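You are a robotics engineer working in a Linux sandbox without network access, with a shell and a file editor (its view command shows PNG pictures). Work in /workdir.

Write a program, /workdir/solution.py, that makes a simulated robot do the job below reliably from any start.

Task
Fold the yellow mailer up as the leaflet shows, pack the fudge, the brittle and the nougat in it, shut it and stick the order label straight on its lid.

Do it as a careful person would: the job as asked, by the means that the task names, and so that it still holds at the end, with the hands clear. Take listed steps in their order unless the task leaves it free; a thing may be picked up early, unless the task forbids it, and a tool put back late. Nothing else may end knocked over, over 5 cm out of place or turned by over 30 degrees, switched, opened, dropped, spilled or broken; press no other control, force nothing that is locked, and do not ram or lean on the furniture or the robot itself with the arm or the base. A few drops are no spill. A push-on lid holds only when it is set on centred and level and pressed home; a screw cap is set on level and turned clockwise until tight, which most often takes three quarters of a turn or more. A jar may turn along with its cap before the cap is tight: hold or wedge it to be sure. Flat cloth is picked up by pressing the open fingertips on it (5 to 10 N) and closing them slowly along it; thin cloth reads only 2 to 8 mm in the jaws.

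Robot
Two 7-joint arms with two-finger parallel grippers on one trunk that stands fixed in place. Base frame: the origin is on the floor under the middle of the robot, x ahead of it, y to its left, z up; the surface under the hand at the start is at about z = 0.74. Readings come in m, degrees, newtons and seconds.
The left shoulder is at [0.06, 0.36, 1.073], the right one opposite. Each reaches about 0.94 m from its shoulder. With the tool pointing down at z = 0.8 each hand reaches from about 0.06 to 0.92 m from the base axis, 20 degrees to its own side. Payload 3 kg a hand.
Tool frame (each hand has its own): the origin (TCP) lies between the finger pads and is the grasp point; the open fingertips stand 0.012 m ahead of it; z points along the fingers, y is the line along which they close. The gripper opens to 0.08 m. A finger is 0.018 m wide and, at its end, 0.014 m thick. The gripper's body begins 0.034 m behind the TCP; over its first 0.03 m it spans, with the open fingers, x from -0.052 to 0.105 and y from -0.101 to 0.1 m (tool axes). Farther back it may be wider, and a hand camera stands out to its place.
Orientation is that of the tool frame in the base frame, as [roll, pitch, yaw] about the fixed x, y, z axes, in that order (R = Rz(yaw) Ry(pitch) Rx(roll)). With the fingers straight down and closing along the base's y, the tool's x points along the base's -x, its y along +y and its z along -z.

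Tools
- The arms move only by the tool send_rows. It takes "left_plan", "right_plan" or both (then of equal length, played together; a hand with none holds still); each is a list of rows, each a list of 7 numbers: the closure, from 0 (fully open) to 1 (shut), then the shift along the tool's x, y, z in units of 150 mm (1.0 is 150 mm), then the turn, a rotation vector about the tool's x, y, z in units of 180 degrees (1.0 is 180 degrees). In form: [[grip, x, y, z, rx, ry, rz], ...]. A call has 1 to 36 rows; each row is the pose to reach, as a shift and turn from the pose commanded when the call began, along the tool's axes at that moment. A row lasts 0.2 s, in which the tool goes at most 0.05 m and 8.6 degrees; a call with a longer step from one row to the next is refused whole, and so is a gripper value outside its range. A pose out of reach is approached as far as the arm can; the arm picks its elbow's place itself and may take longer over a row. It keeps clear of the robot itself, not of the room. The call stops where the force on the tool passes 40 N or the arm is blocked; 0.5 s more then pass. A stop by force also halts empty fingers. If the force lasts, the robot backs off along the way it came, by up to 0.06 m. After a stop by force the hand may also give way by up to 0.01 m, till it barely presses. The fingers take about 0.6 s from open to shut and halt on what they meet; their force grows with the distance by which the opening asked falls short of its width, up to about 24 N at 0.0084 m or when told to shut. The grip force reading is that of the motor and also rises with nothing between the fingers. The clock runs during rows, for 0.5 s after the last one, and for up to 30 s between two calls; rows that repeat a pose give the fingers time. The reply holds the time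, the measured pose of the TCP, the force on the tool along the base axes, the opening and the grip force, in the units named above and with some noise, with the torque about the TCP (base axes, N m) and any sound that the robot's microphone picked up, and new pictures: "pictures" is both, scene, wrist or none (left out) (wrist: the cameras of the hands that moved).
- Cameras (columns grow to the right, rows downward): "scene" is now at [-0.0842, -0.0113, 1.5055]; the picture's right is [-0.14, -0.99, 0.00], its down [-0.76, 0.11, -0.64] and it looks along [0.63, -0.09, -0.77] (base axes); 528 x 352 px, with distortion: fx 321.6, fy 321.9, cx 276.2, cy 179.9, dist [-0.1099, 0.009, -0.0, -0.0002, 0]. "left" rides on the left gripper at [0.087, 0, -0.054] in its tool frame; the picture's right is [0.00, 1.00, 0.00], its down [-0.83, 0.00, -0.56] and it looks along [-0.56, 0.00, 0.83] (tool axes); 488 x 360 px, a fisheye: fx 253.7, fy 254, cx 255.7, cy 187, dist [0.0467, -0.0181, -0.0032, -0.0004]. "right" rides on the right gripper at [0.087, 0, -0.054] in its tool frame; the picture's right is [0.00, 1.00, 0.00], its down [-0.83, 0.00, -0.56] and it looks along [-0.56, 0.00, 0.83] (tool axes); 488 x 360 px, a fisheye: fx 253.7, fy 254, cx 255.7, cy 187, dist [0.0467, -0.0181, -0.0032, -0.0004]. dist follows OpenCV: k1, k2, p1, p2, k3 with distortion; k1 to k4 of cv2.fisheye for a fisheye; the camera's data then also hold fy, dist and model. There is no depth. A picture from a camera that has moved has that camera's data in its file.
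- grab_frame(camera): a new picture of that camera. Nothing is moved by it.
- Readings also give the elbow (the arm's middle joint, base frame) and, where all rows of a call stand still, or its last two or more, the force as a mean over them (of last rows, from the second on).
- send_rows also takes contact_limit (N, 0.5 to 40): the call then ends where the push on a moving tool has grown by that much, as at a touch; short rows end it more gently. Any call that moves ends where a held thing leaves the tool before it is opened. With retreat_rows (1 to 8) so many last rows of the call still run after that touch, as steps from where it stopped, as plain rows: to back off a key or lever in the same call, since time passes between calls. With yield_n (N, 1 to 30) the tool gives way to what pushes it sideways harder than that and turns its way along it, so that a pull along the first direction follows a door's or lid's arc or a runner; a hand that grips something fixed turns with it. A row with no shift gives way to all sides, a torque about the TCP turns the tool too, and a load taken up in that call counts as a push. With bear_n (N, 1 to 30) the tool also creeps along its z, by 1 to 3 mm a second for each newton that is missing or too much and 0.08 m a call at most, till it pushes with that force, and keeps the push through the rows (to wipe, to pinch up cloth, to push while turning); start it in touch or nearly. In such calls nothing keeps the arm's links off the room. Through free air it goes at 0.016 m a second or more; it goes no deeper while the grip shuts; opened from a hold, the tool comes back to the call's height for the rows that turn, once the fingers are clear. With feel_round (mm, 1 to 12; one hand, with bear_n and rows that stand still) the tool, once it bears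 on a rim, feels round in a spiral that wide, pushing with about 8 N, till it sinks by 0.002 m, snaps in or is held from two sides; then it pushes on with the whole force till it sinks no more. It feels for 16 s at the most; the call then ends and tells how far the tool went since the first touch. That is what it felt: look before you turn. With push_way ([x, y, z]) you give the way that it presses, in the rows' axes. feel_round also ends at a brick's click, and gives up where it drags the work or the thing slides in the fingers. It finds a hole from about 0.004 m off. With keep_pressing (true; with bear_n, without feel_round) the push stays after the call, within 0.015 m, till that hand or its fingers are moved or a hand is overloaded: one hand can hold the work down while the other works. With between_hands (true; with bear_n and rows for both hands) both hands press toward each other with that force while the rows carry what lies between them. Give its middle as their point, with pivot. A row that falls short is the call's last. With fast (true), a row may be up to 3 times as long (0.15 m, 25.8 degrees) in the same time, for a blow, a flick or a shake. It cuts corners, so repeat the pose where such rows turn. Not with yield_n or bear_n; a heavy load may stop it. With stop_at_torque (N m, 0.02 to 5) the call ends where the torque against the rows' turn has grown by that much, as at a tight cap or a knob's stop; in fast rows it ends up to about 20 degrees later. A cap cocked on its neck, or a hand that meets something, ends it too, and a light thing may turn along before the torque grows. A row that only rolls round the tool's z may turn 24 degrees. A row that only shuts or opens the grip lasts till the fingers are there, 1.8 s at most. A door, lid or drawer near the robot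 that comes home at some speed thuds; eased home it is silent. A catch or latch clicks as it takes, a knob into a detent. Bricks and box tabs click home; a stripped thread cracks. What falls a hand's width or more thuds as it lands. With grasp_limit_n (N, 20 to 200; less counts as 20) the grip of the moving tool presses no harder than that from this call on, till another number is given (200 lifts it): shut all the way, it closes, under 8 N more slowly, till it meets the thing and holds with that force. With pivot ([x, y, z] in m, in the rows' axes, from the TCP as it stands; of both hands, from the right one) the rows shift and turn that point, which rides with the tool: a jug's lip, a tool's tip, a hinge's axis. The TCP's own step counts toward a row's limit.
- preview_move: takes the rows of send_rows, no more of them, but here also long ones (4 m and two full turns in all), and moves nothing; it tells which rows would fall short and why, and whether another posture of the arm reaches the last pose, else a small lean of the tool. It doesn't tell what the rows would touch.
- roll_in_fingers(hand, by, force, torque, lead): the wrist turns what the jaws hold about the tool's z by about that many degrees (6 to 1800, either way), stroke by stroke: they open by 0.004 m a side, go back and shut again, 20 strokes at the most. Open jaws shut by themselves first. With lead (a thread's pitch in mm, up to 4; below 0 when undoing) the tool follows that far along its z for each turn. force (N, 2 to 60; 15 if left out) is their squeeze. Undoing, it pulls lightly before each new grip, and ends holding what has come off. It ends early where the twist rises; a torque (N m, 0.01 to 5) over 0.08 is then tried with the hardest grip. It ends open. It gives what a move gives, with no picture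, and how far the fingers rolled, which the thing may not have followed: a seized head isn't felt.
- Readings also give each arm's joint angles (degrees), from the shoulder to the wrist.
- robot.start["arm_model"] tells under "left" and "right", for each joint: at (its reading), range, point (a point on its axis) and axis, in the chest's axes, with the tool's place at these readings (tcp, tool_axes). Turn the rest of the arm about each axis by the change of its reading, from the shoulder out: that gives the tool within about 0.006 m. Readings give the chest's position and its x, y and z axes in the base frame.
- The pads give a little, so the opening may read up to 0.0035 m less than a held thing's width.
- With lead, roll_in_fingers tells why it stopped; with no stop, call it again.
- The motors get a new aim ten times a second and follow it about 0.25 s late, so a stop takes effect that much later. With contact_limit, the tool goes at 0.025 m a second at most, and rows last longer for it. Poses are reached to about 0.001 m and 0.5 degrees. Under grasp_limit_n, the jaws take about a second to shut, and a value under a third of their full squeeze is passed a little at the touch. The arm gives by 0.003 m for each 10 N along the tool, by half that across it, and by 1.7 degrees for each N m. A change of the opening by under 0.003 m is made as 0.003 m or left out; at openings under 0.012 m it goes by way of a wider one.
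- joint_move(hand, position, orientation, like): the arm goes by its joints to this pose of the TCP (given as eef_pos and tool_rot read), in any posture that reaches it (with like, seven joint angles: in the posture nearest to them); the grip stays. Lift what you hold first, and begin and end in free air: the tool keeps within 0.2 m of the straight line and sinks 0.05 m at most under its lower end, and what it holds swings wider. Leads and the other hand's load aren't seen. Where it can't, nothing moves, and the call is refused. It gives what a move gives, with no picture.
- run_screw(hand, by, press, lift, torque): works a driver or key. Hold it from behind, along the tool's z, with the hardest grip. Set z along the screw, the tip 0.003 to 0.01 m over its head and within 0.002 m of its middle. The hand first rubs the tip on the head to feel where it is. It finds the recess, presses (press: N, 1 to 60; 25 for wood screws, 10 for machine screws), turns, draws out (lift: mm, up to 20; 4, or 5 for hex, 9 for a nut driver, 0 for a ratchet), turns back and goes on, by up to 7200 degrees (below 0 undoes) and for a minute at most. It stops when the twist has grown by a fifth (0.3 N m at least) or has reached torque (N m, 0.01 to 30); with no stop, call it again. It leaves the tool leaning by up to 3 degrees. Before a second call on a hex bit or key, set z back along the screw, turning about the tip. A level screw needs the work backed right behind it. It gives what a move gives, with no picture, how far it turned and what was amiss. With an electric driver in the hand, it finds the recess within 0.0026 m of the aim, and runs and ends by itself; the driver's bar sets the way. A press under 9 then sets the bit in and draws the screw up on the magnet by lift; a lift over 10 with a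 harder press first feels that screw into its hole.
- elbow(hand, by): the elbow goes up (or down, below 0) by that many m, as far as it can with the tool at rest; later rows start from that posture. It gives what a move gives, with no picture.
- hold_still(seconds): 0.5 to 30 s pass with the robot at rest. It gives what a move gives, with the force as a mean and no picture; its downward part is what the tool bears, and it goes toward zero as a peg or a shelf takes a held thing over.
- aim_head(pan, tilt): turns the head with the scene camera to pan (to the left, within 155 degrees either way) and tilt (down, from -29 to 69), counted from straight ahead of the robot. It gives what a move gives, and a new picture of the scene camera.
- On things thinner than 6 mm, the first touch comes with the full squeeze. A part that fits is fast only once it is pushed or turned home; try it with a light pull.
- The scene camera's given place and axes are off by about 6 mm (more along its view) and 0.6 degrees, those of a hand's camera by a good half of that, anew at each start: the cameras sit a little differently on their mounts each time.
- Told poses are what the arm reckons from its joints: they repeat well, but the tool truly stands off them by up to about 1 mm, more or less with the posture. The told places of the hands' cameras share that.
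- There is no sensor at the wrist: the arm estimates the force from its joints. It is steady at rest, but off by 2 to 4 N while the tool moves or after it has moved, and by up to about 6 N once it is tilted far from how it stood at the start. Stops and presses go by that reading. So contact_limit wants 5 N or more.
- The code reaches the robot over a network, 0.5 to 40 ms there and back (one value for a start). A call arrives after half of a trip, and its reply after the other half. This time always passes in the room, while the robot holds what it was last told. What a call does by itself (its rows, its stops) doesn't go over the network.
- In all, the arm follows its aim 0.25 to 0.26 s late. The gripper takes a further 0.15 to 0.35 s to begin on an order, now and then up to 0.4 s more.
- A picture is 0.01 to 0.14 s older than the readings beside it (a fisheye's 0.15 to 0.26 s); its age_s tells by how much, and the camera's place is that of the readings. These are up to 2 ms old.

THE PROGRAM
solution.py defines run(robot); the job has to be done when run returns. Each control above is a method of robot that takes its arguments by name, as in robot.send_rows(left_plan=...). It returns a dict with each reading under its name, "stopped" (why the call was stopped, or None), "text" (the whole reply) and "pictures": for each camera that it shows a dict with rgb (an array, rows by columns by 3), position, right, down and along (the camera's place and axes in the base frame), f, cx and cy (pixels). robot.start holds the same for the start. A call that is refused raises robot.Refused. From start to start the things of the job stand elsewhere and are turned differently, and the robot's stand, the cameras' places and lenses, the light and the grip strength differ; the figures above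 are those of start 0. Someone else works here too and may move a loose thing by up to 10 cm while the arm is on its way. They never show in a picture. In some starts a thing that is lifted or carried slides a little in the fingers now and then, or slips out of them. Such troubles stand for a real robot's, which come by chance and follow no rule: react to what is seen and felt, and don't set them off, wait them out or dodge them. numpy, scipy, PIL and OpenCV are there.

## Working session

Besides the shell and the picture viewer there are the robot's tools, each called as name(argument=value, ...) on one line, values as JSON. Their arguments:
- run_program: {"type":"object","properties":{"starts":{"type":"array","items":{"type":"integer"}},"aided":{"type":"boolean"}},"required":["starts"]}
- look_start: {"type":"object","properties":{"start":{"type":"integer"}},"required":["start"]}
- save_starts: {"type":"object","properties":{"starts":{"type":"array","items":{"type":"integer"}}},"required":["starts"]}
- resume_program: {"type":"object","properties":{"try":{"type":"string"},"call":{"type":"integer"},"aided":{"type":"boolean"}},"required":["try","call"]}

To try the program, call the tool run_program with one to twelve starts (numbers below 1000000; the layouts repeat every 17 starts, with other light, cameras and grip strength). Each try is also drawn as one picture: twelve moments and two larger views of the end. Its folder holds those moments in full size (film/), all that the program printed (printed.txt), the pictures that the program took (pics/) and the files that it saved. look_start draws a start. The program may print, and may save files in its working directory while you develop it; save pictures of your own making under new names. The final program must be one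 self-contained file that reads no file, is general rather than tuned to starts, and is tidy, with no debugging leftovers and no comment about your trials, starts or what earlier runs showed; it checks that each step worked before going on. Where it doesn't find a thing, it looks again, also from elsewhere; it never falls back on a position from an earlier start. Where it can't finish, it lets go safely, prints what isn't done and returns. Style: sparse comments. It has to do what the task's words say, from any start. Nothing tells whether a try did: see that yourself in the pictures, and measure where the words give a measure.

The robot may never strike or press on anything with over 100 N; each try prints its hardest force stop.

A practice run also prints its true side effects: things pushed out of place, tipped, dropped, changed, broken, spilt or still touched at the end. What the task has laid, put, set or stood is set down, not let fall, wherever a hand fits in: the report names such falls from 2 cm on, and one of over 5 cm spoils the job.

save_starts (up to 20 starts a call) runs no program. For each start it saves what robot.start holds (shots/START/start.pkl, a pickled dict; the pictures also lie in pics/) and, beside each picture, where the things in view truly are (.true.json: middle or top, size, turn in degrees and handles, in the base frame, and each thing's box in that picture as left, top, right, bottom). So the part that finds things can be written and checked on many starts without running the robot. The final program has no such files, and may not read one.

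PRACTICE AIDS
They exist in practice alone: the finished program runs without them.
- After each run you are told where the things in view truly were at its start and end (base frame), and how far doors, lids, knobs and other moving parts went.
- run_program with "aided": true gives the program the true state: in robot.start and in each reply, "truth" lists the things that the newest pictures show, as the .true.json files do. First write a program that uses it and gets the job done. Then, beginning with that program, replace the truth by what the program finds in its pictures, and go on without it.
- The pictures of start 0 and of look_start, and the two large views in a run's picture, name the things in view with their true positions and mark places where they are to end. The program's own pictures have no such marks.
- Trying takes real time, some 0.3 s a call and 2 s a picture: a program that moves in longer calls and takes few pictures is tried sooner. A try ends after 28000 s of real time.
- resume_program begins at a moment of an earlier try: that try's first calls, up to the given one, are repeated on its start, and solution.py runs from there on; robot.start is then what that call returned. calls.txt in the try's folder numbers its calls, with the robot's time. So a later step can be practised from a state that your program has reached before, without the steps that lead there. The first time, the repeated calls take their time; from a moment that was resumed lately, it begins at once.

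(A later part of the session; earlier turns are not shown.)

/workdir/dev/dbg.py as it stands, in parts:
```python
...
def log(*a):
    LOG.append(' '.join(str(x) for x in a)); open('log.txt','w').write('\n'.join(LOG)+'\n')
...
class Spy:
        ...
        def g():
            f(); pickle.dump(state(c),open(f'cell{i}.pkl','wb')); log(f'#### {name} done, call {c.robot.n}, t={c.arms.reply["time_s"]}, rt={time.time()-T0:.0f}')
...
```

run_program(starts=[0,1,3,9,11,14], aided=true)

```text
start 0: the program ran to its end; ended at 61 s after 54 calls; force stops 0; side effects: none; picture: runs/057_start0/film.png
truly, at the start (base frame, m): yellow mailer middle [0.667, -0.172, 0.741], turned 67.0 degrees; fudge middle [0.442, 0.135, 0.748], turned 175.0 degrees; yellow mailer inside top [0.663, -0.17, 0.743], turned 67.0 degrees; brittle middle [0.559, 0.17, 0.748], turned 162.0 degrees; nougat middle [0.637, 0.235, 0.748], turned 87.0 degrees; order label middle [0.476, -0.45, 0.815], turned -90.0 degrees; yellow mailer right inner wall middle [0.743, 0.006, 0.741], turned to 0.0 degrees (shut 90.0, open 0.0); yellow mailer right back ear middle [0.634, -0.026, 0.741], turned to 0.0 degrees (shut 90.0, open 0.0); yellow mailer right lid wing middle [0.547, -0.002, 0.741], turned to 0.0 degrees (shut 90.0, open 0.0); yellow mailer right wall top middle [0.73, -0.024, 0.741], turned to 0.0 degrees (shut 90.0, open 0.0); yellow mailer right outer wall middle [0.717, -0.054, 0.741], turned to -0.0 degrees (shut 90.0, open 0.0); label feeder middle [0.519, -0.45, 0.777], turned -90.0 degrees; yellow mailer left back ear middle [0.539, -0.249, 0.741], turned to 0.0 degrees (shut 90.0, open 0.0); yellow mailer left lid wing middle [0.461, -0.202, 0.741], turned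 to 0.0 degrees (shut 90.0, open 0.0); yellow mailer left wall top middle [0.603, -0.32, 0.741], turned to 0.0 degrees (shut 90.0, open 0.0); yellow mailer left inner wall middle [0.59, -0.349, 0.741], turned to 0.0 degrees (shut 90.0, open 0.0)
truly, at the end (base frame, m): yellow mailer middle [0.667, -0.172, 0.741], turned 67.0 degrees; fudge middle [0.442, 0.135, 0.748], turned 175.0 degrees; yellow mailer inside top [0.663, -0.17, 0.743], turned 67.0 degrees; brittle middle [0.559, 0.17, 0.748], turned 162.0 degrees; nougat middle [0.637, 0.235, 0.748], turned 87.0 degrees; order label middle [0.476, -0.45, 0.815], turned -90.0 degrees; label feeder middle [0.519, -0.45, 0.777], turned -90.0 degrees; yellow mailer left inner wall middle [0.59, -0.349, 0.741], turned to 0.0 degrees (shut 90.0, open 0.0); yellow mailer left wall top middle [0.603, -0.32, 0.741], turned to 0.0 degrees (shut 90.0, open 0.0); yellow mailer left back ear middle [0.539, -0.249, 0.741], turned to 0.0 degrees (shut 90.0, open 0.0); yellow mailer left lid wing middle [0.461, -0.202, 0.741], turned to 0.0 degrees (shut 90.0, open 0.0); yellow mailer left outer wall middle [0.616, -0.289, 0.741], turned to -0.0 degrees (shut 90.0, open 0.0); yellow mailer left front ear middle [0.699, -0.317, 0.741], turned to -0.0 degrees (shut 90.0, open 0.0)
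truly, parts that move: yellow mailer right inner wall turns from 90 (shut) to 0 (open) degrees: 0 at the start, 0 to 0 on the way, 0 at the end; yellow mailer right back ear turns from 90 (shut) to 0 (open) degrees: 0 at the start, 0 to 0 on the way, 0 at the end; yellow mailer right lid wing turns from 90 (shut) to 0 (open) degrees: 0 at the start, 0 to 0 on the way, 0 at the end; yellow mailer right wall top turns from 90 (shut) to 0 (open) degrees: 0 at the start, 0 to 0 on the way, 0 at the end; yellow mailer right outer wall turns from 90 (shut) to 0 (open) degrees: -0 at the start, -0 to -0 on the way, -0 at the end; yellow mailer left back ear turns from 90 (shut) to 0 (open) degrees: 0 at the start, 0 to 0 on the way, 0 at the end; yellow mailer left lid wing turns from 90 (shut) to 0 (open) degrees: 0 at the start, 0 to 0 on the way, 0 at the end; yellow mailer left wall top turns from 90 (shut) to 0 (open) degrees: 0 at the start, 0 to 0 on the way, 0 at the end
Not done (the card does not stay folded): fold the front wall, fold the back wall, fold the side walls, pack the sweets, shut the mailer, stick the label on

start 1: the program ran to its end; ended at 503 s after 285 calls; force stops 1, the hardest at 40 N; side effects: none; picture: runs/057_start1/film.png
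truly, at the start (base frame, m): yellow mailer middle [0.448, 0.045, 0.741], turned -98.0 degrees; fudge middle [0.524, 0.357, 0.748], turned -118.0 degrees; yellow mailer inside top [0.452, 0.044, 0.743], turned -98.0 degrees; brittle middle [0.658, 0.246, 0.748], turned -119.0 degrees; nougat middle [0.367, 0.327, 0.748], turned 128.0 degrees; order label middle [0.411, -0.335, 0.815], turned -90.0 degrees; yellow mailer left inner wall middle [0.474, 0.236, 0.741], turned to 0.0 degrees (shut 90.0, open 0.0); yellow mailer left wall top middle [0.47, 0.204, 0.741], turned to 0.0 degrees (shut 90.0, open 0.0); yellow mailer left outer wall middle [0.466, 0.172, 0.741], turned to -0.0 degrees (shut 90.0, open 0.0); yellow mailer left back ear middle [0.551, 0.153, 0.741], turned to 0.0 degrees (shut 90.0, open 0.0); yellow mailer right lid wing middle [0.609, -0.087, 0.741], turned to 0.0 degrees (shut 90.0, open 0.0); yellow mailer right back ear middle [0.519, -0.087, 0.741], turned to 0.0 degrees (shut 90.0, open 0.0); yellow mailer left front ear middle [0.378, 0.176, 0.741], turned to -0.0 degrees (shut 90.0, open 0.0); yellow mailer lid middle [0.622, 0.021, 0.741], turned to -0.0 degrees (shut 90.0, open 0.0); yellow mailer left lid wing middle [0.638, 0.129, 0.741], turned to 0.0 degrees (shut 90.0, open 0.0); yellow mailer tuck flap middle [0.705, 0.01, 0.741], turned to -0.0 degrees (shut 90.0, open 0.0)
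truly, at the end (base frame, m): yellow mailer middle [0.52, -0.059, 0.741], turned -46.0 degrees; fudge middle [0.524, 0.357, 0.748], turned -118.0 degrees; yellow mailer inside top [0.523, -0.056, 0.743], turned -46.0 degrees; brittle middle [0.662, 0.4, 0.748], turned -120.0 degrees; nougat middle [0.367, 0.327, 0.748], turned 128.0 degrees; order label middle [0.411, -0.335, 0.815], turned -90.0 degrees; yellow mailer left lid wing middle [0.498, 0.071, 0.858], turned to 1.4 degrees (shut 90.0, open 0.0); yellow mailer tuck flap middle [0.581, 0.001, 0.939], turned to -0.4 degrees (shut 90.0, open 0.0); yellow mailer right inner wall middle [0.593, -0.135, 0.802], turned to 60.5 degrees (shut 90.0, open 0.0); yellow mailer left back ear middle [0.476, 0.041, 0.773], turned to 73.8 degrees (shut 90.0, open 0.0); yellow mailer lid middle [0.573, -0.007, 0.857], turned to -0.2 degrees (shut 90.0, open 0.0); yellow mailer right lid wing middle [0.649, -0.085, 0.858], turned to -0.4 degrees (shut 90.0, open 0.0); yellow mailer left front ear middle [0.386, -0.025, 0.77], turned to -31.2 degrees (shut 90.0, open 0.0); yellow mailer right front ear middle [0.563, -0.151, 0.77], turned to 86.8 degrees (shut 90.0, open 0.0); yellow mailer front wall middle [0.478, -0.1, 0.771], turned to 90.0 degrees (shut 90.0, open 0.0); yellow mailer right wall top middle [0.613, -0.155, 0.791], turned to 53.3 degrees (shut 90.0, open 0.0)
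truly, parts that move: yellow mailer left inner wall turns from 90 (shut) to 0 (open) degrees: 0 at the start, 0 to 0.7 on the way, 0.7 at the end; yellow mailer left wall top turns from 90 (shut) to 0 (open) degrees: 0 at the start, -0.2 to 1.2 on the way, 0.9 at the end; yellow mailer left outer wall turns from 90 (shut) to 0 (open) degrees: -0 at the start, -0 to 6.7 on the way, 0 at the end; yellow mailer left back ear turns from 90 (shut) to 0 (open) degrees: 0 at the start, -57.4 to 130.8 on the way, 73.8 at the end; yellow mailer right lid wing turns from 90 (shut) to 0 (open) degrees: 0 at the start, -0.4 to 0.4 on the way, -0.4 at the end; yellow mailer right back ear turns from 90 (shut) to 0 (open) degrees: 0 at the start, -57.4 to 130.1 on the way, 89.5 at the end; yellow mailer left front ear turns from 90 (shut) to 0 (open) degrees: -0 at the start, -58.9 to -0 on the way, -31.2 at the end; yellow mailer lid turns from 90 (shut) to 0 (open) degrees: -0 at the start, -13.7 to 17.5 on the way, -0.2 at the end
Not done (out of reach): fold the side walls, pack the sweets, shut the mailer, stick the label on

start 3: the program ran to its end; ended at 78 s after 45 calls; force stops 0; side effects: none; picture: runs/057_start3/film.png
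truly, at the start (base frame, m): yellow mailer middle [0.605, 0.025, 0.741], turned -128.0 degrees; fudge middle [0.521, 0.269, 0.748], turned 133.0 degrees; yellow mailer inside top [0.608, 0.023, 0.743], turned -128.0 degrees; brittle middle [0.753, 0.376, 0.748], turned 63.0 degrees; nougat middle [0.67, 0.332, 0.748], turned 104.0 degrees; order label middle [0.496, -0.343, 0.815], turned -89.0 degrees; yellow mailer left front ear middle [0.61, 0.174, 0.741], turned to -0.0 degrees (shut 90.0, open 0.0); yellow mailer left inner wall middle [0.723, 0.178, 0.741], turned to 0.0 degrees (shut 90.0, open 0.0); yellow mailer left wall top middle [0.703, 0.153, 0.741], turned to 0.0 degrees (shut 90.0, open 0.0); label feeder middle [0.539, -0.343, 0.777], turned -89.0 degrees; yellow mailer left outer wall middle [0.683, 0.127, 0.741], turned to -0.0 degrees (shut 90.0, open 0.0); yellow mailer right back ear middle [0.6, -0.124, 0.741], turned to 0.0 degrees (shut 90.0, open 0.0); yellow mailer right lid wing middle [0.679, -0.169, 0.741], turned to 0.0 degrees (shut 90.0, open 0.0); yellow mailer right inner wall middle [0.487, -0.128, 0.741], turned to 0.0 degrees (shut 90.0, open 0.0); yellow mailer right wall top middle [0.507, -0.102, 0.741], turned to 0.0 degrees (shut 90.0, open 0.0); yellow mailer right outer wall middle [0.527, -0.076, 0.741], turned to -0.0 degrees (shut 90.0, open 0.0)
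truly, at the end (base frame, m): yellow mailer middle [0.614, 0.018, 0.742], turned -129.0 degrees; fudge middle [0.521, 0.269, 0.748], turned 133.0 degrees; yellow mailer inside top [0.617, 0.016, 0.743], turned -129.0 degrees; brittle middle [0.753, 0.376, 0.748], turned 63.0 degrees; nougat middle [0.67, 0.332, 0.748], turned 104.0 degrees; order label middle [0.496, -0.343, 0.815], turned -89.0 degrees; label feeder middle [0.539, -0.343, 0.777], turned -89.0 degrees
truly, parts that move: yellow mailer left front ear turns from 90 (shut) to 0 (open) degrees: -0 at the start, -16.7 to -0 on the way, -5 at the end; yellow mailer left inner wall turns from 90 (shut) to 0 (open) degrees: 0 at the start, 0 to 0 on the way, -0 at the end; yellow mailer left wall top turns from 90 (shut) to 0 (open) degrees: 0 at the start, 0 to 0 on the way, -0 at the end; yellow mailer left outer wall turns from 90 (shut) to 0 (open) degrees: -0 at the start, -0 to 1.4 on the way, 0 at the end; yellow mailer right back ear turns from 90 (shut) to 0 (open) degrees: 0 at the start, 0 to 0 on the way, 0 at the end; yellow mailer right lid wing turns from 90 (shut) to 0 (open) degrees: 0 at the start, 0 to 0 on the way, 0 at the end; yellow mailer right inner wall turns from 90 (shut) to 0 (open) degrees: 0 at the start, 0 to 0 on the way, 0 at the end; yellow mailer right wall top turns from 90 (shut) to 0 (open) degrees: 0 at the start, 0 to 0 on the way, 0 at the end
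Not done (out of reach): fold the front wall, fold the back wall, fold the side walls, pack the sweets, shut the mailer, stick the label on

start 9: the program ran to its end; ended at 456 s after 277 calls; force stops 0; side effects: none; picture: runs/057_start9/film.png
truly, at the start (base frame, m): yellow mailer middle [0.629, -0.001, 0.741], turned -172.0 degrees; fudge middle [0.499, 0.239, 0.748], turned 129.0 degrees; yellow mailer inside top [0.629, -0.005, 0.743], turned -172.0 degrees; brittle middle [0.656, 0.316, 0.748], turned -70.0 degrees; nougat middle [0.496, 0.387, 0.748], turned 102.0 degrees; order label middle [0.46, -0.359, 0.815], turned -112.0 degrees; yellow mailer right back ear middle [0.522, -0.105, 0.741], turned to 0.0 degrees (shut 90.0, open 0.0); yellow mailer right lid wing middle [0.547, -0.192, 0.741], turned to 0.0 degrees (shut 90.0, open 0.0); yellow mailer right outer wall middle [0.502, -0.02, 0.741], turned to -0.0 degrees (shut 90.0, open 0.0); yellow mailer back wall middle [0.642, -0.089, 0.741], turned to -0.0 degrees (shut 90.0, open 0.0); yellow mailer right wall top middle [0.469, -0.025, 0.741], turned to 0.0 degrees (shut 90.0, open 0.0); yellow mailer right inner wall middle [0.437, -0.029, 0.741], turned to 0.0 degrees (shut 90.0, open 0.0); yellow mailer lid middle [0.654, -0.175, 0.741], turned to -0.0 degrees (shut 90.0, open 0.0); yellow mailer right front ear middle [0.496, 0.068, 0.741], turned to -0.0 degrees (shut 90.0, open 0.0); yellow mailer tuck flap middle [0.666, -0.257, 0.741], turned to -0.0 degrees (shut 90.0, open 0.0); yellow mailer front wall middle [0.616, 0.086, 0.741], turned to 0.0 degrees (shut 90.0, open 0.0)
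truly, at the end (base frame, m): yellow mailer middle [0.548, -0.065, 0.741], turned -45.0 degrees; fudge middle [0.42, 0.476, 0.748], turned 129.0 degrees; yellow mailer inside top [0.551, -0.062, 0.743], turned -45.0 degrees; brittle middle [0.66, 0.416, 0.748], turned -69.0 degrees; nougat middle [0.496, 0.387, 0.748], turned 102.0 degrees; order label middle [0.46, -0.359, 0.815], turned -112.0 degrees; label feeder middle [0.5, -0.376, 0.777], turned -112.0 degrees
truly, parts that move: yellow mailer right back ear turns from 90 (shut) to 0 (open) degrees: 0 at the start, -46 to 128 on the way, 89.6 at the end; yellow mailer right lid wing turns from 90 (shut) to 0 (open) degrees: 0 at the start, -0.6 to 0.1 on the way, -0.6 at the end; yellow mailer right outer wall turns from 90 (shut) to 0 (open) degrees: -0 at the start, -0 to 90.5 on the way, 50.7 at the end; yellow mailer back wall turns from 90 (shut) to 0 (open) degrees: -0 at the start, -0 to 152.5 on the way, 85.2 at the end; yellow mailer right wall top turns from 90 (shut) to 0 (open) degrees: 0 at the start, -0.2 to 79.4 on the way, 43.4 at the end; yellow mailer right inner wall turns from 90 (shut) to 0 (open) degrees: 0 at the start, 0 to 108.8 on the way, 63.5 at the end; yellow mailer lid turns from 90 (shut) to 0 (open) degrees: -0 at the start, -14.9 to 19.4 on the way, -1.4 at the end; yellow mailer right front ear turns from 90 (shut) to 0 (open) degrees: -0 at the start, -55 to 144.8 on the way, 89.6 at the end
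Not done (out of reach): fold the side walls, pack the sweets, shut the mailer, stick the label on

start 11: the program ran to its end; ended at 58 s after 55 calls; force stops 0; side effects: none; picture: runs/057_start11/film.png
truly, at the start (base frame, m): yellow mailer middle [0.596, -0.115, 0.741], turned 56.0 degrees; fudge middle [0.453, 0.298, 0.748], turned -141.0 degrees; yellow mailer inside top [0.593, -0.113, 0.743], turned 56.0 degrees; brittle middle [0.794, 0.308, 0.748], turned 82.0 degrees; nougat middle [0.703, 0.177, 0.748], turned 159.0 degrees; order label middle [0.65, -0.382, 0.815], turned -55.0 degrees; label feeder middle [0.685, -0.357, 0.777], turned -55.0 degrees; yellow mailer left front ear middle [0.6, -0.264, 0.741], turned to -0.0 degrees (shut 90.0, open 0.0); yellow mailer front wall middle [0.669, -0.165, 0.741], turned to 0.0 degrees (shut 90.0, open 0.0); yellow mailer left outer wall middle [0.524, -0.22, 0.741], turned to -0.0 degrees (shut 90.0, open 0.0); yellow mailer right inner wall middle [0.705, 0.045, 0.741], turned to 0.0 degrees (shut 90.0, open 0.0); yellow mailer left wall top middle [0.506, -0.248, 0.741], turned to 0.0 degrees (shut 90.0, open 0.0); yellow mailer right back ear middle [0.592, 0.034, 0.741], turned to 0.0 degrees (shut 90.0, open 0.0); yellow mailer right lid wing middle [0.512, 0.075, 0.741], turned to 0.0 degrees (shut 90.0, open 0.0); yellow mailer right wall top middle [0.687, 0.018, 0.741], turned to 0.0 degrees (shut 90.0, open 0.0); yellow mailer left inner wall middle [0.487, -0.274, 0.741], turned to 0.0 degrees (shut 90.0, open 0.0)
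truly, at the end (base frame, m): yellow mailer middle [0.596, -0.115, 0.741], turned 56.0 degrees; fudge middle [0.453, 0.298, 0.748], turned -141.0 degrees; yellow mailer inside top [0.593, -0.113, 0.743], turned 56.0 degrees; brittle middle [0.794, 0.308, 0.748], turned 82.0 degrees; nougat middle [0.703, 0.177, 0.748], turned 159.0 degrees; order label middle [0.65, -0.382, 0.815], turned -55.0 degrees; yellow mailer left inner wall middle [0.487, -0.274, 0.741], turned to 0.0 degrees (shut 90.0, open 0.0); yellow mailer left wall top middle [0.506, -0.248, 0.741], turned to 0.0 degrees (shut 90.0, open 0.0); label feeder middle [0.685, -0.357, 0.777], turned -55.0 degrees; yellow mailer left outer wall middle [0.524, -0.22, 0.741], turned to -0.0 degrees (shut 90.0, open 0.0); yellow mailer left front ear middle [0.6, -0.264, 0.741], turned to -0.0 degrees (shut 90.0, open 0.0); yellow mailer left back ear middle [0.456, -0.166, 0.741], turned to 0.0 degrees (shut 90.0, open 0.0)
truly, parts that move: yellow mailer left front ear turns from 90 (shut) to 0 (open) degrees: -0 at the start, -0 to -0 on the way, -0 at the end; yellow mailer front wall turns from 90 (shut) to 0 (open) degrees: 0 at the start, 0 to 0 on the way, 0 at the end; yellow mailer left outer wall turns from 90 (shut) to 0 (open) degrees: -0 at the start, -0 to -0 on the way, -0 at the end; yellow mailer right inner wall turns from 90 (shut) to 0 (open) degrees: 0 at the start, 0 to 0 on the way, 0 at the end; yellow mailer left wall top turns from 90 (shut) to 0 (open) degrees: 0 at the start, 0 to 0 on the way, 0 at the end; yellow mailer right back ear turns from 90 (shut) to 0 (open) degrees: 0 at the start, 0 to 0 on the way, 0 at the end; yellow mailer right lid wing turns from 90 (shut)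 to 0 (open) degrees: 0 at the start, 0 to 0 on the way, 0 at the end; yellow mailer right wall top turns from 90 (shut) to 0 (open) degrees: 0 at the start, 0 to 0 on the way, 0 at the end
Not done (the card does not stay folded): fold the front wall, fold the back wall, fold the side walls, pack the sweets, shut the mailer, stick the label on

start 14: the program ran to its end; ended at 408 s after 238 calls; force stops 3, the hardest at 40 N; side effects: none; picture: runs/057_start14/film.png
truly, at the start (base frame, m): yellow mailer middle [0.534, 0.005, 0.741], turned -74.0 degrees; fudge middle [0.683, 0.345, 0.748], turned 5.0 degrees; yellow mailer inside top [0.538, 0.006, 0.743], turned -74.0 degrees; brittle middle [0.585, 0.244, 0.748], turned -4.0 degrees; nougat middle [0.494, 0.308, 0.748], turned -106.0 degrees; order label middle [0.578, -0.385, 0.815], turned -61.0 degrees; yellow mailer right front ear middle [0.483, -0.136, 0.741], turned to -0.0 degrees (shut 90.0, open 0.0); yellow mailer right outer wall middle [0.569, -0.118, 0.741], turned to -0.0 degrees (shut 90.0, open 0.0); yellow mailer right wall top middle [0.578, -0.15, 0.741], turned to 0.0 degrees (shut 90.0, open 0.0); yellow mailer right inner wall middle [0.587, -0.181, 0.741], turned to 0.0 degrees (shut 90.0, open 0.0); yellow mailer left inner wall middle [0.481, 0.191, 0.741], turned to 0.0 degrees (shut 90.0, open 0.0); yellow mailer left back ear middle [0.585, 0.145, 0.741], turned to 0.0 degrees (shut 90.0, open 0.0); yellow mailer left wall top middle [0.49, 0.159, 0.741], turned to 0.0 degrees (shut 90.0, open 0.0); yellow mailer front wall middle [0.449, -0.019, 0.741], turned to 0.0 degrees (shut 90.0, open 0.0); yellow mailer right back ear middle [0.651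, -0.088, 0.741], turned to 0.0 degrees (shut 90.0, open 0.0); yellow mailer left lid wing middle [0.674, 0.158, 0.741], turned to 0.0 degrees (shut 90.0, open 0.0)
truly, at the end (base frame, m): yellow mailer middle [0.592, -0.031, 0.741], turned -8.0 degrees; fudge middle [0.448, 0.534, 0.748], turned 6.0 degrees; yellow mailer inside top [0.592, -0.027, 0.743], turned -8.0 degrees; brittle middle [0.568, 0.536, 0.748], turned -3.0 degrees; nougat middle [0.661, 0.462, 0.748], turned -107.0 degrees; order label middle [0.578, -0.385, 0.815], turned -61.0 degrees; label feeder middle [0.615, -0.364, 0.777], turned -61.0 degrees
truly, parts that move: yellow mailer right front ear turns from 90 (shut) to 0 (open) degrees: -0 at the start, -52.7 to -0 on the way, -27.3 at the end; yellow mailer right outer wall turns from 90 (shut) to 0 (open) degrees: -0 at the start, -0 to 0.9 on the way, 0.5 at the end; yellow mailer right wall top turns from 90 (shut) to 0 (open) degrees: 0 at the start, 0 to 0 on the way, -0 at the end; yellow mailer right inner wall turns from 90 (shut) to 0 (open) degrees: 0 at the start, 0 to 0 on the way, 0 at the end; yellow mailer left inner wall turns from 90 (shut) to 0 (open) degrees: 0 at the start, 0 to 0.2 on the way, 0.1 at the end; yellow mailer left back ear turns from 90 (shut) to 0 (open) degrees: 0 at the start, -51.2 to 0 on the way, -26.1 at the end; yellow mailer left wall top turns from 90 (shut) to 0 (open) degrees: 0 at the start, -0.2 to 0 on the way, -0.2 at the end; yellow mailer front wall turns from 90 (shut) to 0 (open) degrees: 0 at the start, 0 to 153.1 on the way, 87.9 at the end
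Not done (stopped in row 4 (right hand): the force on the tool passed its limit at 40 N (the readings are from after the stop); the commanded pose is now the measured one): fold the side walls, pack the sweets, shut the mailer, stick the label on
```

```bash
cd /workdir; for n in 0 11 3; do grep -v '^  ' runs/057_start$n/log.txt | cut -c1-250 | head -14; echo; done
```

```text
survey 16.8 0.99 [0.4,0.5,-0.4] [-4.0,-2.0,5.0]
#### find the things done, call 17, t=16.8, rt=53
STOP  off 70 26.4  <667,-172 y67 t0>  left hand out of reach, approached as far as the arm can: row 8 (row 8: the arm would meet the other arm; short by 0.069 m and 0.0 degrees)
BLOCKED out of reach
look#2 call 27 t=30.7 rt=94 share=0.99 [0.3,0.3,-0.4] fw=-0/nan rfe=-1/nan lfe=-1/-0
STOP  off 61 36.5  <667,-172 y67 t0>  left hand out of reach, approached as far as the arm can: row 8 (row 8: the arm would meet the other arm; short by 0.061 m and 0.0 degrees)
BLOCKED out of reach
look#3 call 36 t=40.0 rt=125 share=1.00 [0.3,0.4,-0.4] fw=-0/nan rfe=-1/nan lfe=-0/-0
STOP  off 57 45.4  <667,-172 y67 t0>  left hand out of reach, approached as far as the arm can: row 8 (row 8: the arm would meet the other arm; short by 0.056 m and 0.0 degrees)
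BLOCKED out of reach
look#4 call 44 t=48.1 rt=151 share=1.00 [0.3,0.4,-0.4] fw=-0/nan rfe=-1/nan lfe=-0/-0
STOP  off 50 53.3  <667,-172 y67 t0>  left hand out of reach, approached as far as the arm can: row 8 (row 8: the arm would meet the other arm; short by 0.052 m and 0.0 degrees)
BLOCKED out of reach
look#5 call 53 t=57.2 rt=179 share=0.99 [0.3,0.3,-0.4] fw=-0/nan rfe=-1/nan lfe=-0/-0

survey 14.4 0.99 [0.8,1.5,-0.3] [-5.6,-1.0,5.0]
#### find the things done, call 16, t=14.4, rt=47
STOP  off 33 23.1  <596,-115 y56 t0>  left hand out of reach, approached as far as the arm can: row 7 (row 7: the arm would meet the other arm; short by 0.035 m and 0.0 degrees)
BLOCKED out of reach
look#2 call 25 t=25.9 rt=82 share=0.99 [0.9,1.1,-0.4] fw=-1/nan rfe=-0/nan lfe=-1/-0
STOP  off 32 31.9  <596,-115 y56 t0>  left hand out of reach, approached as far as the arm can: row 7 (row 7: the arm would meet the other arm; short by 0.032 m and 0.0 degrees)
BLOCKED out of reach
look#3 call 35 t=35.3 rt=112 share=1.00 [0.8,1.1,-0.4] fw=-0/nan rfe=-0/nan lfe=-1/-0
STOP  off 27 41.5  <596,-115 y56 t0>  left hand out of reach, approached as far as the arm can: row 7 (row 7: the arm would meet the other arm; short by 0.028 m and 0.0 degrees)
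BLOCKED out of reach
look#4 call 44 t=45.6 rt=142 share=1.00 [0.7,1.1,-0.4] fw=-0/nan rfe=-0/nan lfe=-1/-0
STOP  off 26 50.6  <596,-115 y56 t0>  left hand out of reach, approached as far as the arm can: row 7 (row 7: the arm would meet the other arm; short by 0.028 m and 0.0 degrees)
BLOCKED out of reach
look#5 call 53 t=53.9 rt=168 share=1.00 [0.9,1.3,-0.4] fw=-0/nan rfe=-0/nan lfe=-1/-0

survey 14.4 1.0 [0.0,-0.8,0.5] [-1.0,-2.0,4.0]
#### find the things done, call 16, t=14.4, rt=50
STOP  off 11 23.0  <605,25 y-128 t0>  left hand out of reach, approached as far as the arm can: row 7 (row 7: the arm would meet the other arm; short by 0.011 m and 0.0 degrees)
look#2 call 25 t=25.5 rt=83 share=0.99 [-0.5,-1.1,0.5]
== crack_front('left',) 25.5  <605,25 y-128 t0>  L[-23,-139,92] F[-3.1,0.5,-0.7] g0.0 R[-25,34,97] F[-1.1,-0.1,2.2] g68.9
hold 30.8  <607,25 y-128 t0>  L[-23,-132,13] F[-1.6,-1.7,0.2] g0.0 R[-27,33,17] F[2.1,-1.3,15] g69.2
pre 31.8  <607,25 y-128 t0>  L[-23,-131,12] F[-0.8,-5.5,0.9] g0.0 R[-27,33,17] F[1.9,-0.7,14] g68.9
top 35.9 fw=20 bw=6 <611,22 y-128 t6>  L[-23,-122,50] F[-1.6,-16,-2.6] g0.0 R[-27,33,19] F[-1.6,8.1,12] g68.9
hold 39.6 fw=8 <608,24 y-128 t0>  L[-23,-144,34] F[-1.4,0.4,-0.4] g0.0 R[-27,32,17] F[-0.8,4.6,10] g68.9
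in 43.1 fw=8 <608,24 y-128 t0>  L[-23,-129,15] F[-1.2,-2.4,-1.9] g40.6 R[-27,32,17] F[1.1,4.6,13] g68.9
f135 48.4 fw=118 <615,18 y-129 t0>  L[-24,-56,44] F[-2.0,-5.9,1.6] g40.3 R[-28,23,17] F[-1.4,4.8,11] g68.9
held 61.3 fw=142 lfe=-17 rfe=-17 <615,18 y-129 t0>  L[-24,-47,30] F[-2.6,-4.4,13] g40.6 R[-28,23,17] F[-1.1,4.9,11] g68.9
STOP  off 61 67.4 fw=84 lfe=-5 rfe=-5 <614,18 y-129 t0>  L[-22,-127,204] F[-1.6,0.8,-1.5] g40.3 R[-27,19,231] F[1.4,-0.4,1.2] g68.9 left hand out of reach, approached as far as the arm can: row 3 (row 3: the arm would meet the other arm; short by 0.0
Traceback (most recent call last):
```

```bash
cd /workdir; cat > lg <<'E'
#!/bin/bash
# lg START [regex]: log of the latest run on that start (RUN=nnn for another)
d=$(ls -d /workdir/runs/${RUN}*_start$1 | tail -1); echo $d
grep -E "${2:-.}" $d/log.txt | grep -v '^  ' | sed -E 's/ out of reach, approached as far as the arm can//; s/; the commanded pose is now the measured one//; s/ \(the readings are from after the stop\)//; s/the arm would meet //g; s/ degrees//g; s/short by //g; s/ rt=[0-9]+//; s/\/nan//g' | if [ -z "$P" ]; then sed -E 's/ g[0-9.]+//g; s/ ([LR])\[[^]]*\] F/ \1/g'; else cat; fi | cut -c1-${W:-190}
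E
./lg 1 'STOP|plan|look|###|==|BLOCK|sweet' | sed -E 's/^(== [a-z_]+\([^)]*\)).*/\1/' | head -60
```

```text
/workdir/runs/057_start1
#### find the things done, call 16, t=13.2,
STOP  off 34 23.1  <448,45 y-98 t0>  left hand: row 9 (row 9: the other arm; 0.034 m and 0.0)
BLOCKED out of reach
look#2 call 26 t=27.0 share=1.00 [-0.5,0.5,0.2] fw=-0 rfe=-1 lfe=-1/-0
look#3 call 34 t=35.8 share=0.99 [-0.2,0.3,0.2]
== crack_front('left',)
look#4 call 56 t=82.8 share=1.00 [-0.0,-0.0,-0.0] fw=90 rfe=-31/-31 lfe=-33/-31
#### fold the front wall done, call 56, t=82.8,
plan right 1 8 [511,70,-140] {('left', 1): 758.3, ('left', -1): 571.2, ('right', 1): 0.0, ('right', -1): 10.8} now 262.0
sweet#5 brittle [1.1,0.0,-1.0]
look#6 call 79 t=127.3 share=0.99 [0.2,-0.5,-0.2]
== pinch_front('right', 1, 0)
look#7 call 89 t=140.1 share=0.98 [-0.6,-0.3,-0.1]
look#8 call 97 t=148.1 share=0.90 [-0.5,0.6,-0.1]
== crack_back('right',)
STOP stopped in row 5 (left hand): the force on the tool passed its limit at 40 N off 3 166.7 bw=4 rfe=-31 lfe=-31 <511,69 y-140 t0>  L[0.1,-1.0,-0.4] R[-0.5,1.9,-0.7]
BLOCKED stopped in row 5 (left hand): the force on the tool passed its limit at 40 N
look#9 call 114 t=179.4 share=0.85 [-0.9,1.3,-0.1] fw=82/89 bw=-1 l=4/2 rbe=-0/0 lbe=-0
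plan left 1 1 [513,69,-140] {('left', 1): 768.3, ('left', -1): 581.0, ('right', 1): 0.0, ('right', -1): 10.8} now 0.0
look#10 call 122 t=205.0 share=0.69 [-0.5,3.0,-0.1] bw=-0/5
== crack_back('right',)
look#11 call 143 t=245.1 share=0.97 [0.3,-0.3,-0.0] bw=33/33 l=5/5 rbe=-0/0 lbe=0
plan left 1 1 [513,68,-140] {('left', 1): 769.8, ('left', -1): 583.7, ('right', 1): 0.0, ('right', -1): 10.9} now 0.0
look#12 call 151 t=267.1 share=0.92 [0.9,-0.6,0.1]
== fold_back('right', 1, np.float64(31.595993805284074)
look#13 call 172 t=315.4 share=0.97 [-0.2,-0.8,0.0] bw=95/94 l=-1/1 rbe=-30/-30 lbe=-31
#### fold the back wall done, call 172, t=315.4,
plan right 1 15 [513,-37,-56] {'all': 1.9} now 65.2
look#14 call 180 t=333.4 share=0.92 [-1.3,-0.1,-0.2]
== pinch_front('right', 1, 0)
look#15 call 190 t=348.9 share=0.98 [0.1,0.2,0.2]
look#16 call 197 t=356.5 share=0.93 [0.3,0.7,0.4]
== pinch_front('left', -1)
== back_ear(1,)
look#17 call 211 t=381.2 share=0.90 [-0.1,0.1,0.3] bw=82/81 rbe=64/73
== front_ear(1,)
look#18 call 222 t=399.4 share=0.91 [-0.3,-0.1,0.3] rfe=70/82
== first_side(1,)
look#19 call 253 t=450.8 share=0.97 [-0.4,-0.4,-0.2] fw=88 bw=90 l=2/2 tf=4/1 rfe=91/90 rbe=85/90 rlw=3/-0 row=89/90 rwt=91/71 riw=90/104 lfe=-29 lbe=-27/-28 llw=2/2 low=-0 lwt=2/1 liw=-0/1
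look#20 call 258 t=455.1 share=0.93 [-1.2,-1.4,-0.4]
== pinch_front('right', 1)
== lean_lid(-1, np.float64(2.736462066973502)
look#21 call 274 t=475.3 share=0.92 [-0.6,-0.1,0.2] l=-2/-0 riw=104/94
== back_ear(-1,)
STOP  off 98 493.9 riw=93 rwt=73 lbe=74 bw=82 lfe=-31 <506,-42 y-51 t0>  L[-1.6,-0.1,-1.5] R[2.1,-2.7,6.3] left hand: row 2 (row 2: joint 5, 6 at its end (1 is at the shoulder); 0.015 m and 
STOP  off 121 495.7 riw=93 rwt=73 bw=82 lbe=74 <506,-42 y-51 t0>  L[-0.8,0.1,-0.9] R[2.4,-2.8,6.2] left hand: row 6 (row 6: joint 5, 6 at its end (1 is at the shoulder); 0.012 m and 1.0)
STOP  off 127 497.2 riw=93 rwt=73 bw=82 lbe=74 <506,-42 y-51 t0>  L[-2.1,0.6,-1.6] R[2.7,-2.5,5.9] left hand: row 5 (row 5: joint 5, 6 at its end (1 is at the shoulder); 0.007 m and 0.0)
STOP  off 126 498.8 riw=93 rwt=73 bw=82 lbe=74 <506,-42 y-51 t0>  L[-0.4,0.7,-1.7] R[2.5,-2.5,5.9] left hand: row 5 (row 5: joint 5, 6 at its end (1 is at the shoulder); 0.007 m and 0.0)
STOP  off 75 503.4 riw=60 lbe=74 lfe=-31 rwt=53 <520,-59 y-46 t0>  L[-1.1,-0.1,-1.9] R[2.9,-1.9,0.2] left hand: row 1 (row 1: joint 5, 6 at its end (1 is at the shoulder); 0.025 m and 5.0)
```

```bash
cd /workdir; P=1 W=170 ./lg 1 | sed -n '/== first_side/,/look#19/p' | sed -E 's/ (lfe|lbe)=-[0-9]+//g' | cut -c1-150; echo; sed -n '/^rolled/,/^prop off\|^up/p' runs/04[67]_start9/log.txt | sed -E 's/ (lfe|lbe)=-[0-9]+//g; s/ (low|lwt|liw|rlw|llw|tf|l)=-?[0-2]\.[0-9]//g; s/ (fw|rfe|rbe|row|bw)=(8[89]|9[01])//g; s/ +/ /g' | cut -c1-150 | tail -22 | head -22
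```

```text
== first_side(1,) 403.2 bw=81 rbe=73 <512,-38 y-56 t0>  L[-75,-59,46] F[-2.0,-1.0,7.6] g2.8 R[248,-4.5,99] F[1.8,0.2,-0.3] g0.0
rolled 405.3 low=7 bw=82 rbe=73 rfe=82 <511,-38 y-56 t8>  L[-81,-59,50] F[1.0,-0.1,0.1] g2.8 R[248,-3.4,100] F[1.9,0.3,-0.5] g0.0
under 408.9 low=6 bw=82 rfe=82 rbe=73 <510,-37 y-56 t8>  L[-80,-59,50] F[-0.7,0.4,-1.5] g2.8 R[228,-2.7,16] F[2.4,-0.6,0.6] g0.0
lowered 411.6 riw=4 rwt=4 row=6 rfe=82 rbe=73 bw=82 <511,-38 y-56 t0>  L[-75,-59,46] F[-4.8,-0.4,5.9] g2.8 R[227,-3.1,16] F[4.5,-0.8,-0.1] g0.0
s92 417.7 riw=6 rwt=6 row=87 bw=79 <512,-38 y-56 t0>  L[-75,-60,46] F[-2.8,0.5,6.7] g2.8 R[111,-22,116] F[4.2,0.0,-0.4] g0.0
open 419.9 riw=14 rwt=23 bw=79 <512,-37 y-55 t0>  L[-76,-59,46] F[-3.7,0.1,7.1] g2.8 R[111,-25,116] F[4.1,-0.2,-1.4] g55.2
flat 422.6 rwt=72 riw=39 rbe=96 bw=80 <512,-37 y-55 t0>  L[-75,-59,46] F[-3.8,-0.0,7.8] g2.8 R[87,-26,65] F[3.2,1.4,1.8] g55.6
astride 423.8 rwt=75 riw=38 bw=81 <512,-37 y-55 t0>  L[-75,-59,46] F[-3.4,0.3,7.3] g2.8 R[81,-26,64] F[3.4,-1.4,2.2] g43.6
poked 431.5 rwt=80 riw=34 llw=4 row=87 l=5 <508,-39 y-53 t0>  L[-124,62,142] F[-1.8,1.3,-1.8] g0.0 R[81,-25,63] F[3.7,-2.4,0.0] g44.0
down 433.9 riw=48 rwt=98 l=3 <506,-40 y-51 t0>  L[-122,69,142] F[-1.3,1.9,-2.1] g0.0 R[81,-25,33] F[3.1,-0.5,-1.3] g42.0
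near 435.9 riw=97 llw=3 rwt=73 l=4 <507,-41 y-52 t0>  L[-124,66,142] F[-1.6,2.2,-2.1] g0.0 R[92,-25,35] F[5.2,-2.1,2.5] g18.8
palm 437.6 riw=102 llw=4 rwt=71 l=4 <507,-40 y-52 t0>  L[-124,66,142] F[-1.3,2.1,-2.2] g0.0 R[93,-25,32] F[2.1,-5.7,23] g16.0
shut 439.1 riw=102 llw=4 rwt=71 l=4 <507,-40 y-52 t0>  L[-124,66,142] F[-1.1,2.3,-1.7] g0.0 R[93,-25,32] F[1.6,-8.6,26] g15.2
pressed 440.1 riw=103 llw=4 rwt=71 l=4 <507,-40 y-52 t0>  L[-124,65,142] F[-1.6,2.2,-1.4] g0.0 R[93,-25,32] F[1.8,-10,30] g15.2
opened 441.6 riw=104 llw=4 rwt=71 l=4 <507,-40 y-52 t0>  L[-124,66,142] F[-1.4,1.8,-2.0] g0.0 R[93,-25,32] F[-0.1,-4.1,23] g20.4
home 442.6 riw=103 llw=4 rwt=72 l=4 <507,-40 y-52 t0>  L[-124,65,142] F[-1.3,2.0,-2.3] g0.0 R[93,-25,32] F[0.4,-6.6,33] g20.4
look#19 call 253 t=450.8 share=0.97 [-0.4,-0.4,-0.2] fw=88 bw=90 l=2/2 tf=4/1 rfe=91/90 rbe=85/90 rlw=3/-0 row=89/90 rwt=91/71 riw=90/104/-28 llw=2/2 

be135! 236.3 lbe=126 riw=90 rwt=89 llw=16 [623,-1,742 y-90.0 t0] L[-61.8,14.7,52.4] F[-0.4,0.3,0.5] g27.5/0 R[74.4,-59.1,43.4] F[0.5,2.5,5.4] g2.9/28 
be off! 242.6 riw=90 llw=16 rwt=89 lbe=72 [620,1,741 y-88.0 t0] bw~89 L[-107.1,-10.9,102.2] F[-0.1,2.3,1.2] g52.3/0 R[74.3,-59.2,43.4] F[2.0,1.2,5.7] 
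fe! 245.5 riw=90 rwt=89 [620,1,742 y-88.0 t0] L[-105.7,-135.4,49.0] F[-0.7,2.5,0.4] g76.4/0 R[74.1,-59.2,43.3] F[-0.2,1.0,6.1] g2.9/28 
fe90! 248.8 lfe=88 riw=90 rwt=89 lbe=72 [621,0,742 y-89.0 t0] L[-105.5,-77.4,49.3] F[-1.2,0.3,-0.3] g76.2/0 R[74.2,-58.6,43.3] F[-0.1,2.0,5.2] g2.9/28
fe145! 250.5 lfe=144 riw=90 rwt=89 lbe=72 [620,1,742 y-88.0 t0] L[-78.3,-77.1,49.6] F[-2.2,1.5,0.6] g76.4/0 R[74.4,-59.1,43.3] F[0.8,1.4,5.3] g2.9/28 
fe off! 256.3 riw=90 rwt=89 lfe=81 llw=16 [620,1,742 y-88.0 t0] L[-121.4,-85.1,109.9] F[1.0,2.5,0.3] g76.4/0 R[74.2,-59.2,43.3] F[1.2,1.3,4.8] g2.9/28
rolled! 257.6 riw=90 rwt=89 lfe=81 [619,-1,759 y-88.0 t9] L[-123.6,-83.7,109.2] F[1.0,2.8,0.4] g76.4/0 R[79.4,-58.8,48.6] F[-1.7,1.7,-0.7] g2.7/28 
under! 259.7 riw=90 rwt=89 [619,-1,759 y-88.0 t9] L[-229.0,-4.9,15.9] F[-1.3,2.2,1.0] g0.0/22 R[79.5,-58.8,49.0] F[0.0,0.6,-1.7] g2.7/28 
lowered! 262.3 riw=90 rwt=89 lwt=3.1 low=6 lbe=72 [619,0,742 y-88.0 t0] L[-228.0,-5.1,16.1] F[-1.3,3.1,0.6] g0.0/22 R[74.0,-58.4,43.4] F[1.4,0.1,3.9] 
s92! 268.4 lwt=11 riw=90 rwt=89 llw=82 low=84 lfe=89 [620,-2,741 y-88.0 t0] L[-115.2,-22.1,118.4] F[-4.2,2.9,2.1] g0.0/22 R[74.1,-59.7,43.1] F[6.6,-2.
open! 271.4 liw=10 lwt=21 riw=90 rwt=89 lfe=90 low=90 llw=144 [620,-1,743 y-88.0 t1] L[-115.4,-22.3,116.7] F[-5.1,3.0,-0.7] g54.8/0 R[74.7,-59.1,43.6]
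flat! 274.1 lwt=94 liw=11 lfe=90 low=90 riw=90 rwt=89 lbe=90 [620,0,741 y-88.0 t0] L[-87.8,-24.3,66.0] F[-1.3,1.2,2.8] g55.6/0 R[73.9,-59.5,43.1] F[2.
astride! 275.2 lwt=97 liw=9 lfe=90 low=89 riw=90 rwt=89 lbe=90 [620,0,741 y-88.0 t0] L[-83.0,-24.8,64.9] F[-0.0,1.5,2.3] g43.7/0 R[73.7,-59.5,43.1] F[
down! 276.9 lfe=90 liw=47 low=89 lwt=98 lbe=90 riw=90 rwt=89 [620,0,741 y-88.0 t0] L[-82.4,-24.8,34.6] F[0.9,-0.4,2.6] g43.7/0 R[73.5,-59.6,43.1] F[0.
near! 278.9 lfe=90 liw=104 low=90 lwt=70 lbe=90 riw=90 rwt=89 [620,1,741 y-88.0 t0] L[-92.3,-24.4,35.9] F[0.1,0.4,5.3] g15.1/10 R[74.3,-59.5,43.2] F[-
palm 282.5 lfe=90 low=90 liw=107 lwt=70 lbe=90 riw=90 rwt=89 [620,0,741 y-88.0 t0] L[-94.8,-24.4,31.7] F[-2.0,-4.3,17.8] g14.5/0 R[73.6,-59.7,43.2] F[
shut! 284.0 lfe=90 low=90 liw=109 lwt=71 lbe=90 riw=90 rwt=89 [620,-1,741 y-89.0 t0] L[-95.2,-25.5,31.4] F[1.0,-3.3,15.8] g9.5/28 R[74.3,-58.3,43.0] F
pressed 284.9 lfe=90 low=90 liw=108 lwt=72 lbe=90 riw=90 rwt=89 [620,-1,742 y-89.0 t0] L[-95.2,-25.5,31.3] F[-0.3,-5.8,22.2] g9.5/28 R[74.2,-58.3,43.0
opened 286.4 lfe=90 low=90 liw=92 lwt=88 lbe=90 riw=90 rwt=89 [620,0,742 y-89.0 t0] L[-95.0,-25.3,29.6] F[3.0,-1.0,12.5] g20.4/0 R[74.6,-58.6,43.2] F[
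home! 287.3 lfe=90 liw=90 low=90 lwt=90 lbe=90 riw=90 rwt=89 [620,0,742 y-89.0 t0] L[-94.6,-25.3,29.3] F[1.5,-1.7,19.9] g20.4/0 R[74.6,-58.6,43.1] F[-
done! 288.9 lwt=90 riw=90 rwt=89 llw=75 lfe=90 liw=89 low=90 [620,0,742 y-88.0 t0] L[-94.5,-25.0,101.6] F[0.2,1.6,-0.3] g30.4/0 R[73.6,-59.9,43.0] F[-
box! 295.9 llw=74 rwt=89 lwt=90 lfe=90 low=90 riw=90 liw=89 [620,0,741 y-88.0 t0] bw~84 L[-226.7,-59.8,172.5] F[-0.8,2.3,0.3] g39.5/0 R[224.1,-58.7,17
```

```bash
cd /workdir; sed -n '/^def side/,/^def [a-z_]*(/p' dev/g1.py | cut -c1-250; ./lg 14 'STOP|BLOCK|plan|drag' | cut -c1-170; ./lg 9 'STOP|BLOCK|plan|home|opened' | cut -c1-170
```

```text
def side_wall(a, B, side, first):
    S, hand, other = B.half(side), HAND[side], HAND[-side]
    a.go(other, rolled(B, -side, 9).but((0, 0, 2)), step=3, swing=3); rep(a, 'rolled!')
    a.go(hand, wall_pose(S, 10, -20).but((0, 0, 80)), wall_pose(S, 10, -20), wall_pose(S, 10, -8), wall_pose(S, 10)); rep(a, 'under!')
    a.go(other, clamp(B, -side, 33), step=3, swing=2); a.go(other, clamp(B, -side, 29), step=1.5); rep(a, 'lowered!')
    a.go(hand, *[wall_pose(S, t) for t in arc(10, 45, 3)[1:]], *[wall_pose(S, t) for t in arc(45, 92, 5)[1:]]); rep(a, 's92!')
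    a.go(hand, *[over_pose(S, 35, 46, 56).but(gap=g) for g in (0, 14, 28, 42, 56, 56, 56)]); rep(a, 'open!')
    at = lambda u, h, gap, roll=0, fore=-8: S.pose((u, -22, h), -90, (roll, fore), gap)
    a.go(hand, *[over_pose(S, k, 46, 56) for k in arc(35, 80, 6)[1:]], at(86, 53, 56), step=8); rep(a, 'flat!')
    a.go(hand, at(81, 52, 44), at(81, 52, 44), step=5); rep(a, 'astride!')
    poke = lambda v, out=0: B.half(-side).pose((122 + out, v, 130), 0, (30, 0), 0, at=(0, -13.3))
    if first:
        release(a, B, -side); rep(a, 'released')
        a.go(other, poke(-40, 70), poke(115, 70), poke(115)); rep(a, 'behind!')
        a.go(other, poke(40), poke(40), step=8); rep(a, 'poked!')
    latch(a, B, side)
    if first: a.go(other, poke(80), poke(80, 70), poke(-40, 70)); rep(a, 'away')

def latch(a, B, side):
/workdir/runs/057_start14
STOP stopped in row 7 (right hand): the force on the tool passed its limit at 40 N off 3 29.0  <535,4 y-74 t0>  L[0.0,-2.4,0.2] R[1.0,-0.7,-0.2]
BLOCKED stopped in row 7 (right hand): the force on the tool passed its limit at 40 N
plan right 1 12 [590,-25,-7.0] {('left', 1): 0.0, ('left', -1): 61.5, ('right', 1): 587.5, ('right', -1): 787.9} now 441.6
dragged 164.4 rfe=-27 lfe=-27 <591,-25 y-7 t0>  R[-0.9,1.7,0.3]
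STOP stopped in row 8 (right hand): the force on the tool passed its limit at 40 N off 18 200.2 bw=5 l=10 rfe=-27 lfe=-27 <592,-30 y-7 t0>  L[-2.4,2.4,-1.0] R[0.6,-0.2,1.
BLOCKED stopped in row 8 (right hand): the force on the tool passed its limit at 40 N
plan right 1 1 [591,-31,-7.3] {('left', 1): 0.0, ('left', -1): 58.4, ('right', 1): 574.2, ('right', -1): 784.5} now 0.0
plan right 1 1 [592,-31,-7.4] {('left', 1): 0.0, ('left', -1): 59.8, ('right', 1): 578.5, ('right', -1): 791.2} now 0.0
plan right 1 15 [517,58,-92] {'all': 2.7} now 322.4
STOP stopped in row 4 (right hand): the force on the tool passed its limit at 40 N off 77 399.5 l=7 rfe=-27 rbe=-26 <592,-31 y-8 t0>  R[-0.2,-0.0,1.1]
/workdir/runs/057_start9
plan left 1 7 [600,88,-172] {('left', 1): 806.8, ('left', -1): 427.8, ('right', 1): 119.0, ('right', -1): 0.0} now 25.5
plan left 1 1 [601,87,-172] {('left', 1): 806.4, ('left', -1): 431.8, ('right', 1): 116.9, ('right', -1): 0.0} now 0.0
plan right 1 21 [526,-48,-52] {'all': 3.0} now 867.6
opened 386.7 riw=109 llw=3 rwt=70 lbe=-20 <525,-48 y-50 t1>  L[0.9,3.1,-0.2] R[-2.1,-3.1,20]
home 387.6 riw=108 rwt=70 lbe=-20 <525,-48 y-50 t1>  L[0.7,3.2,-0.4] R[-1.8,-4.9,29]
STOP  off 138 443.0 row=87 rwt=58 lbe=73 lfe=-28 bw=85 <541,-56 y-47 t0>  L[-0.1,0.9,-1.0] R[1.6,-1.5,6.6] left hand: row 1 (row 1: the other arm; 0.015 m and 2.0)
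STOP  off 129 444.5 row=87 rwt=58 lbe=73 lfe=-28 bw=85 <541,-56 y-47 t0>  L[0.5,1.2,-0.1] R[1.4,-0.7,5.4] left hand: row 5 (row 5: the other arm; 0.011 m and 0.0)
STOP  off 131 445.7 row=87 rwt=58 lbe=73 lfe=-28 bw=85 <541,-56 y-47 t0>  L[0.5,1.3,-0.1] R[1.0,-1.0,6.4] left hand: row 1 (row 1: the other arm; 0.003 m and 0.0)
STOP  off 131 446.9 row=87 rwt=58 lbe=73 lfe=-28 bw=85 <541,-56 y-47 t0>  L[0.4,1.3,-0.1] R[0.1,-0.9,6.3] left hand: row 1 (row 1: the other arm; 0.003 m and 0.0)
```

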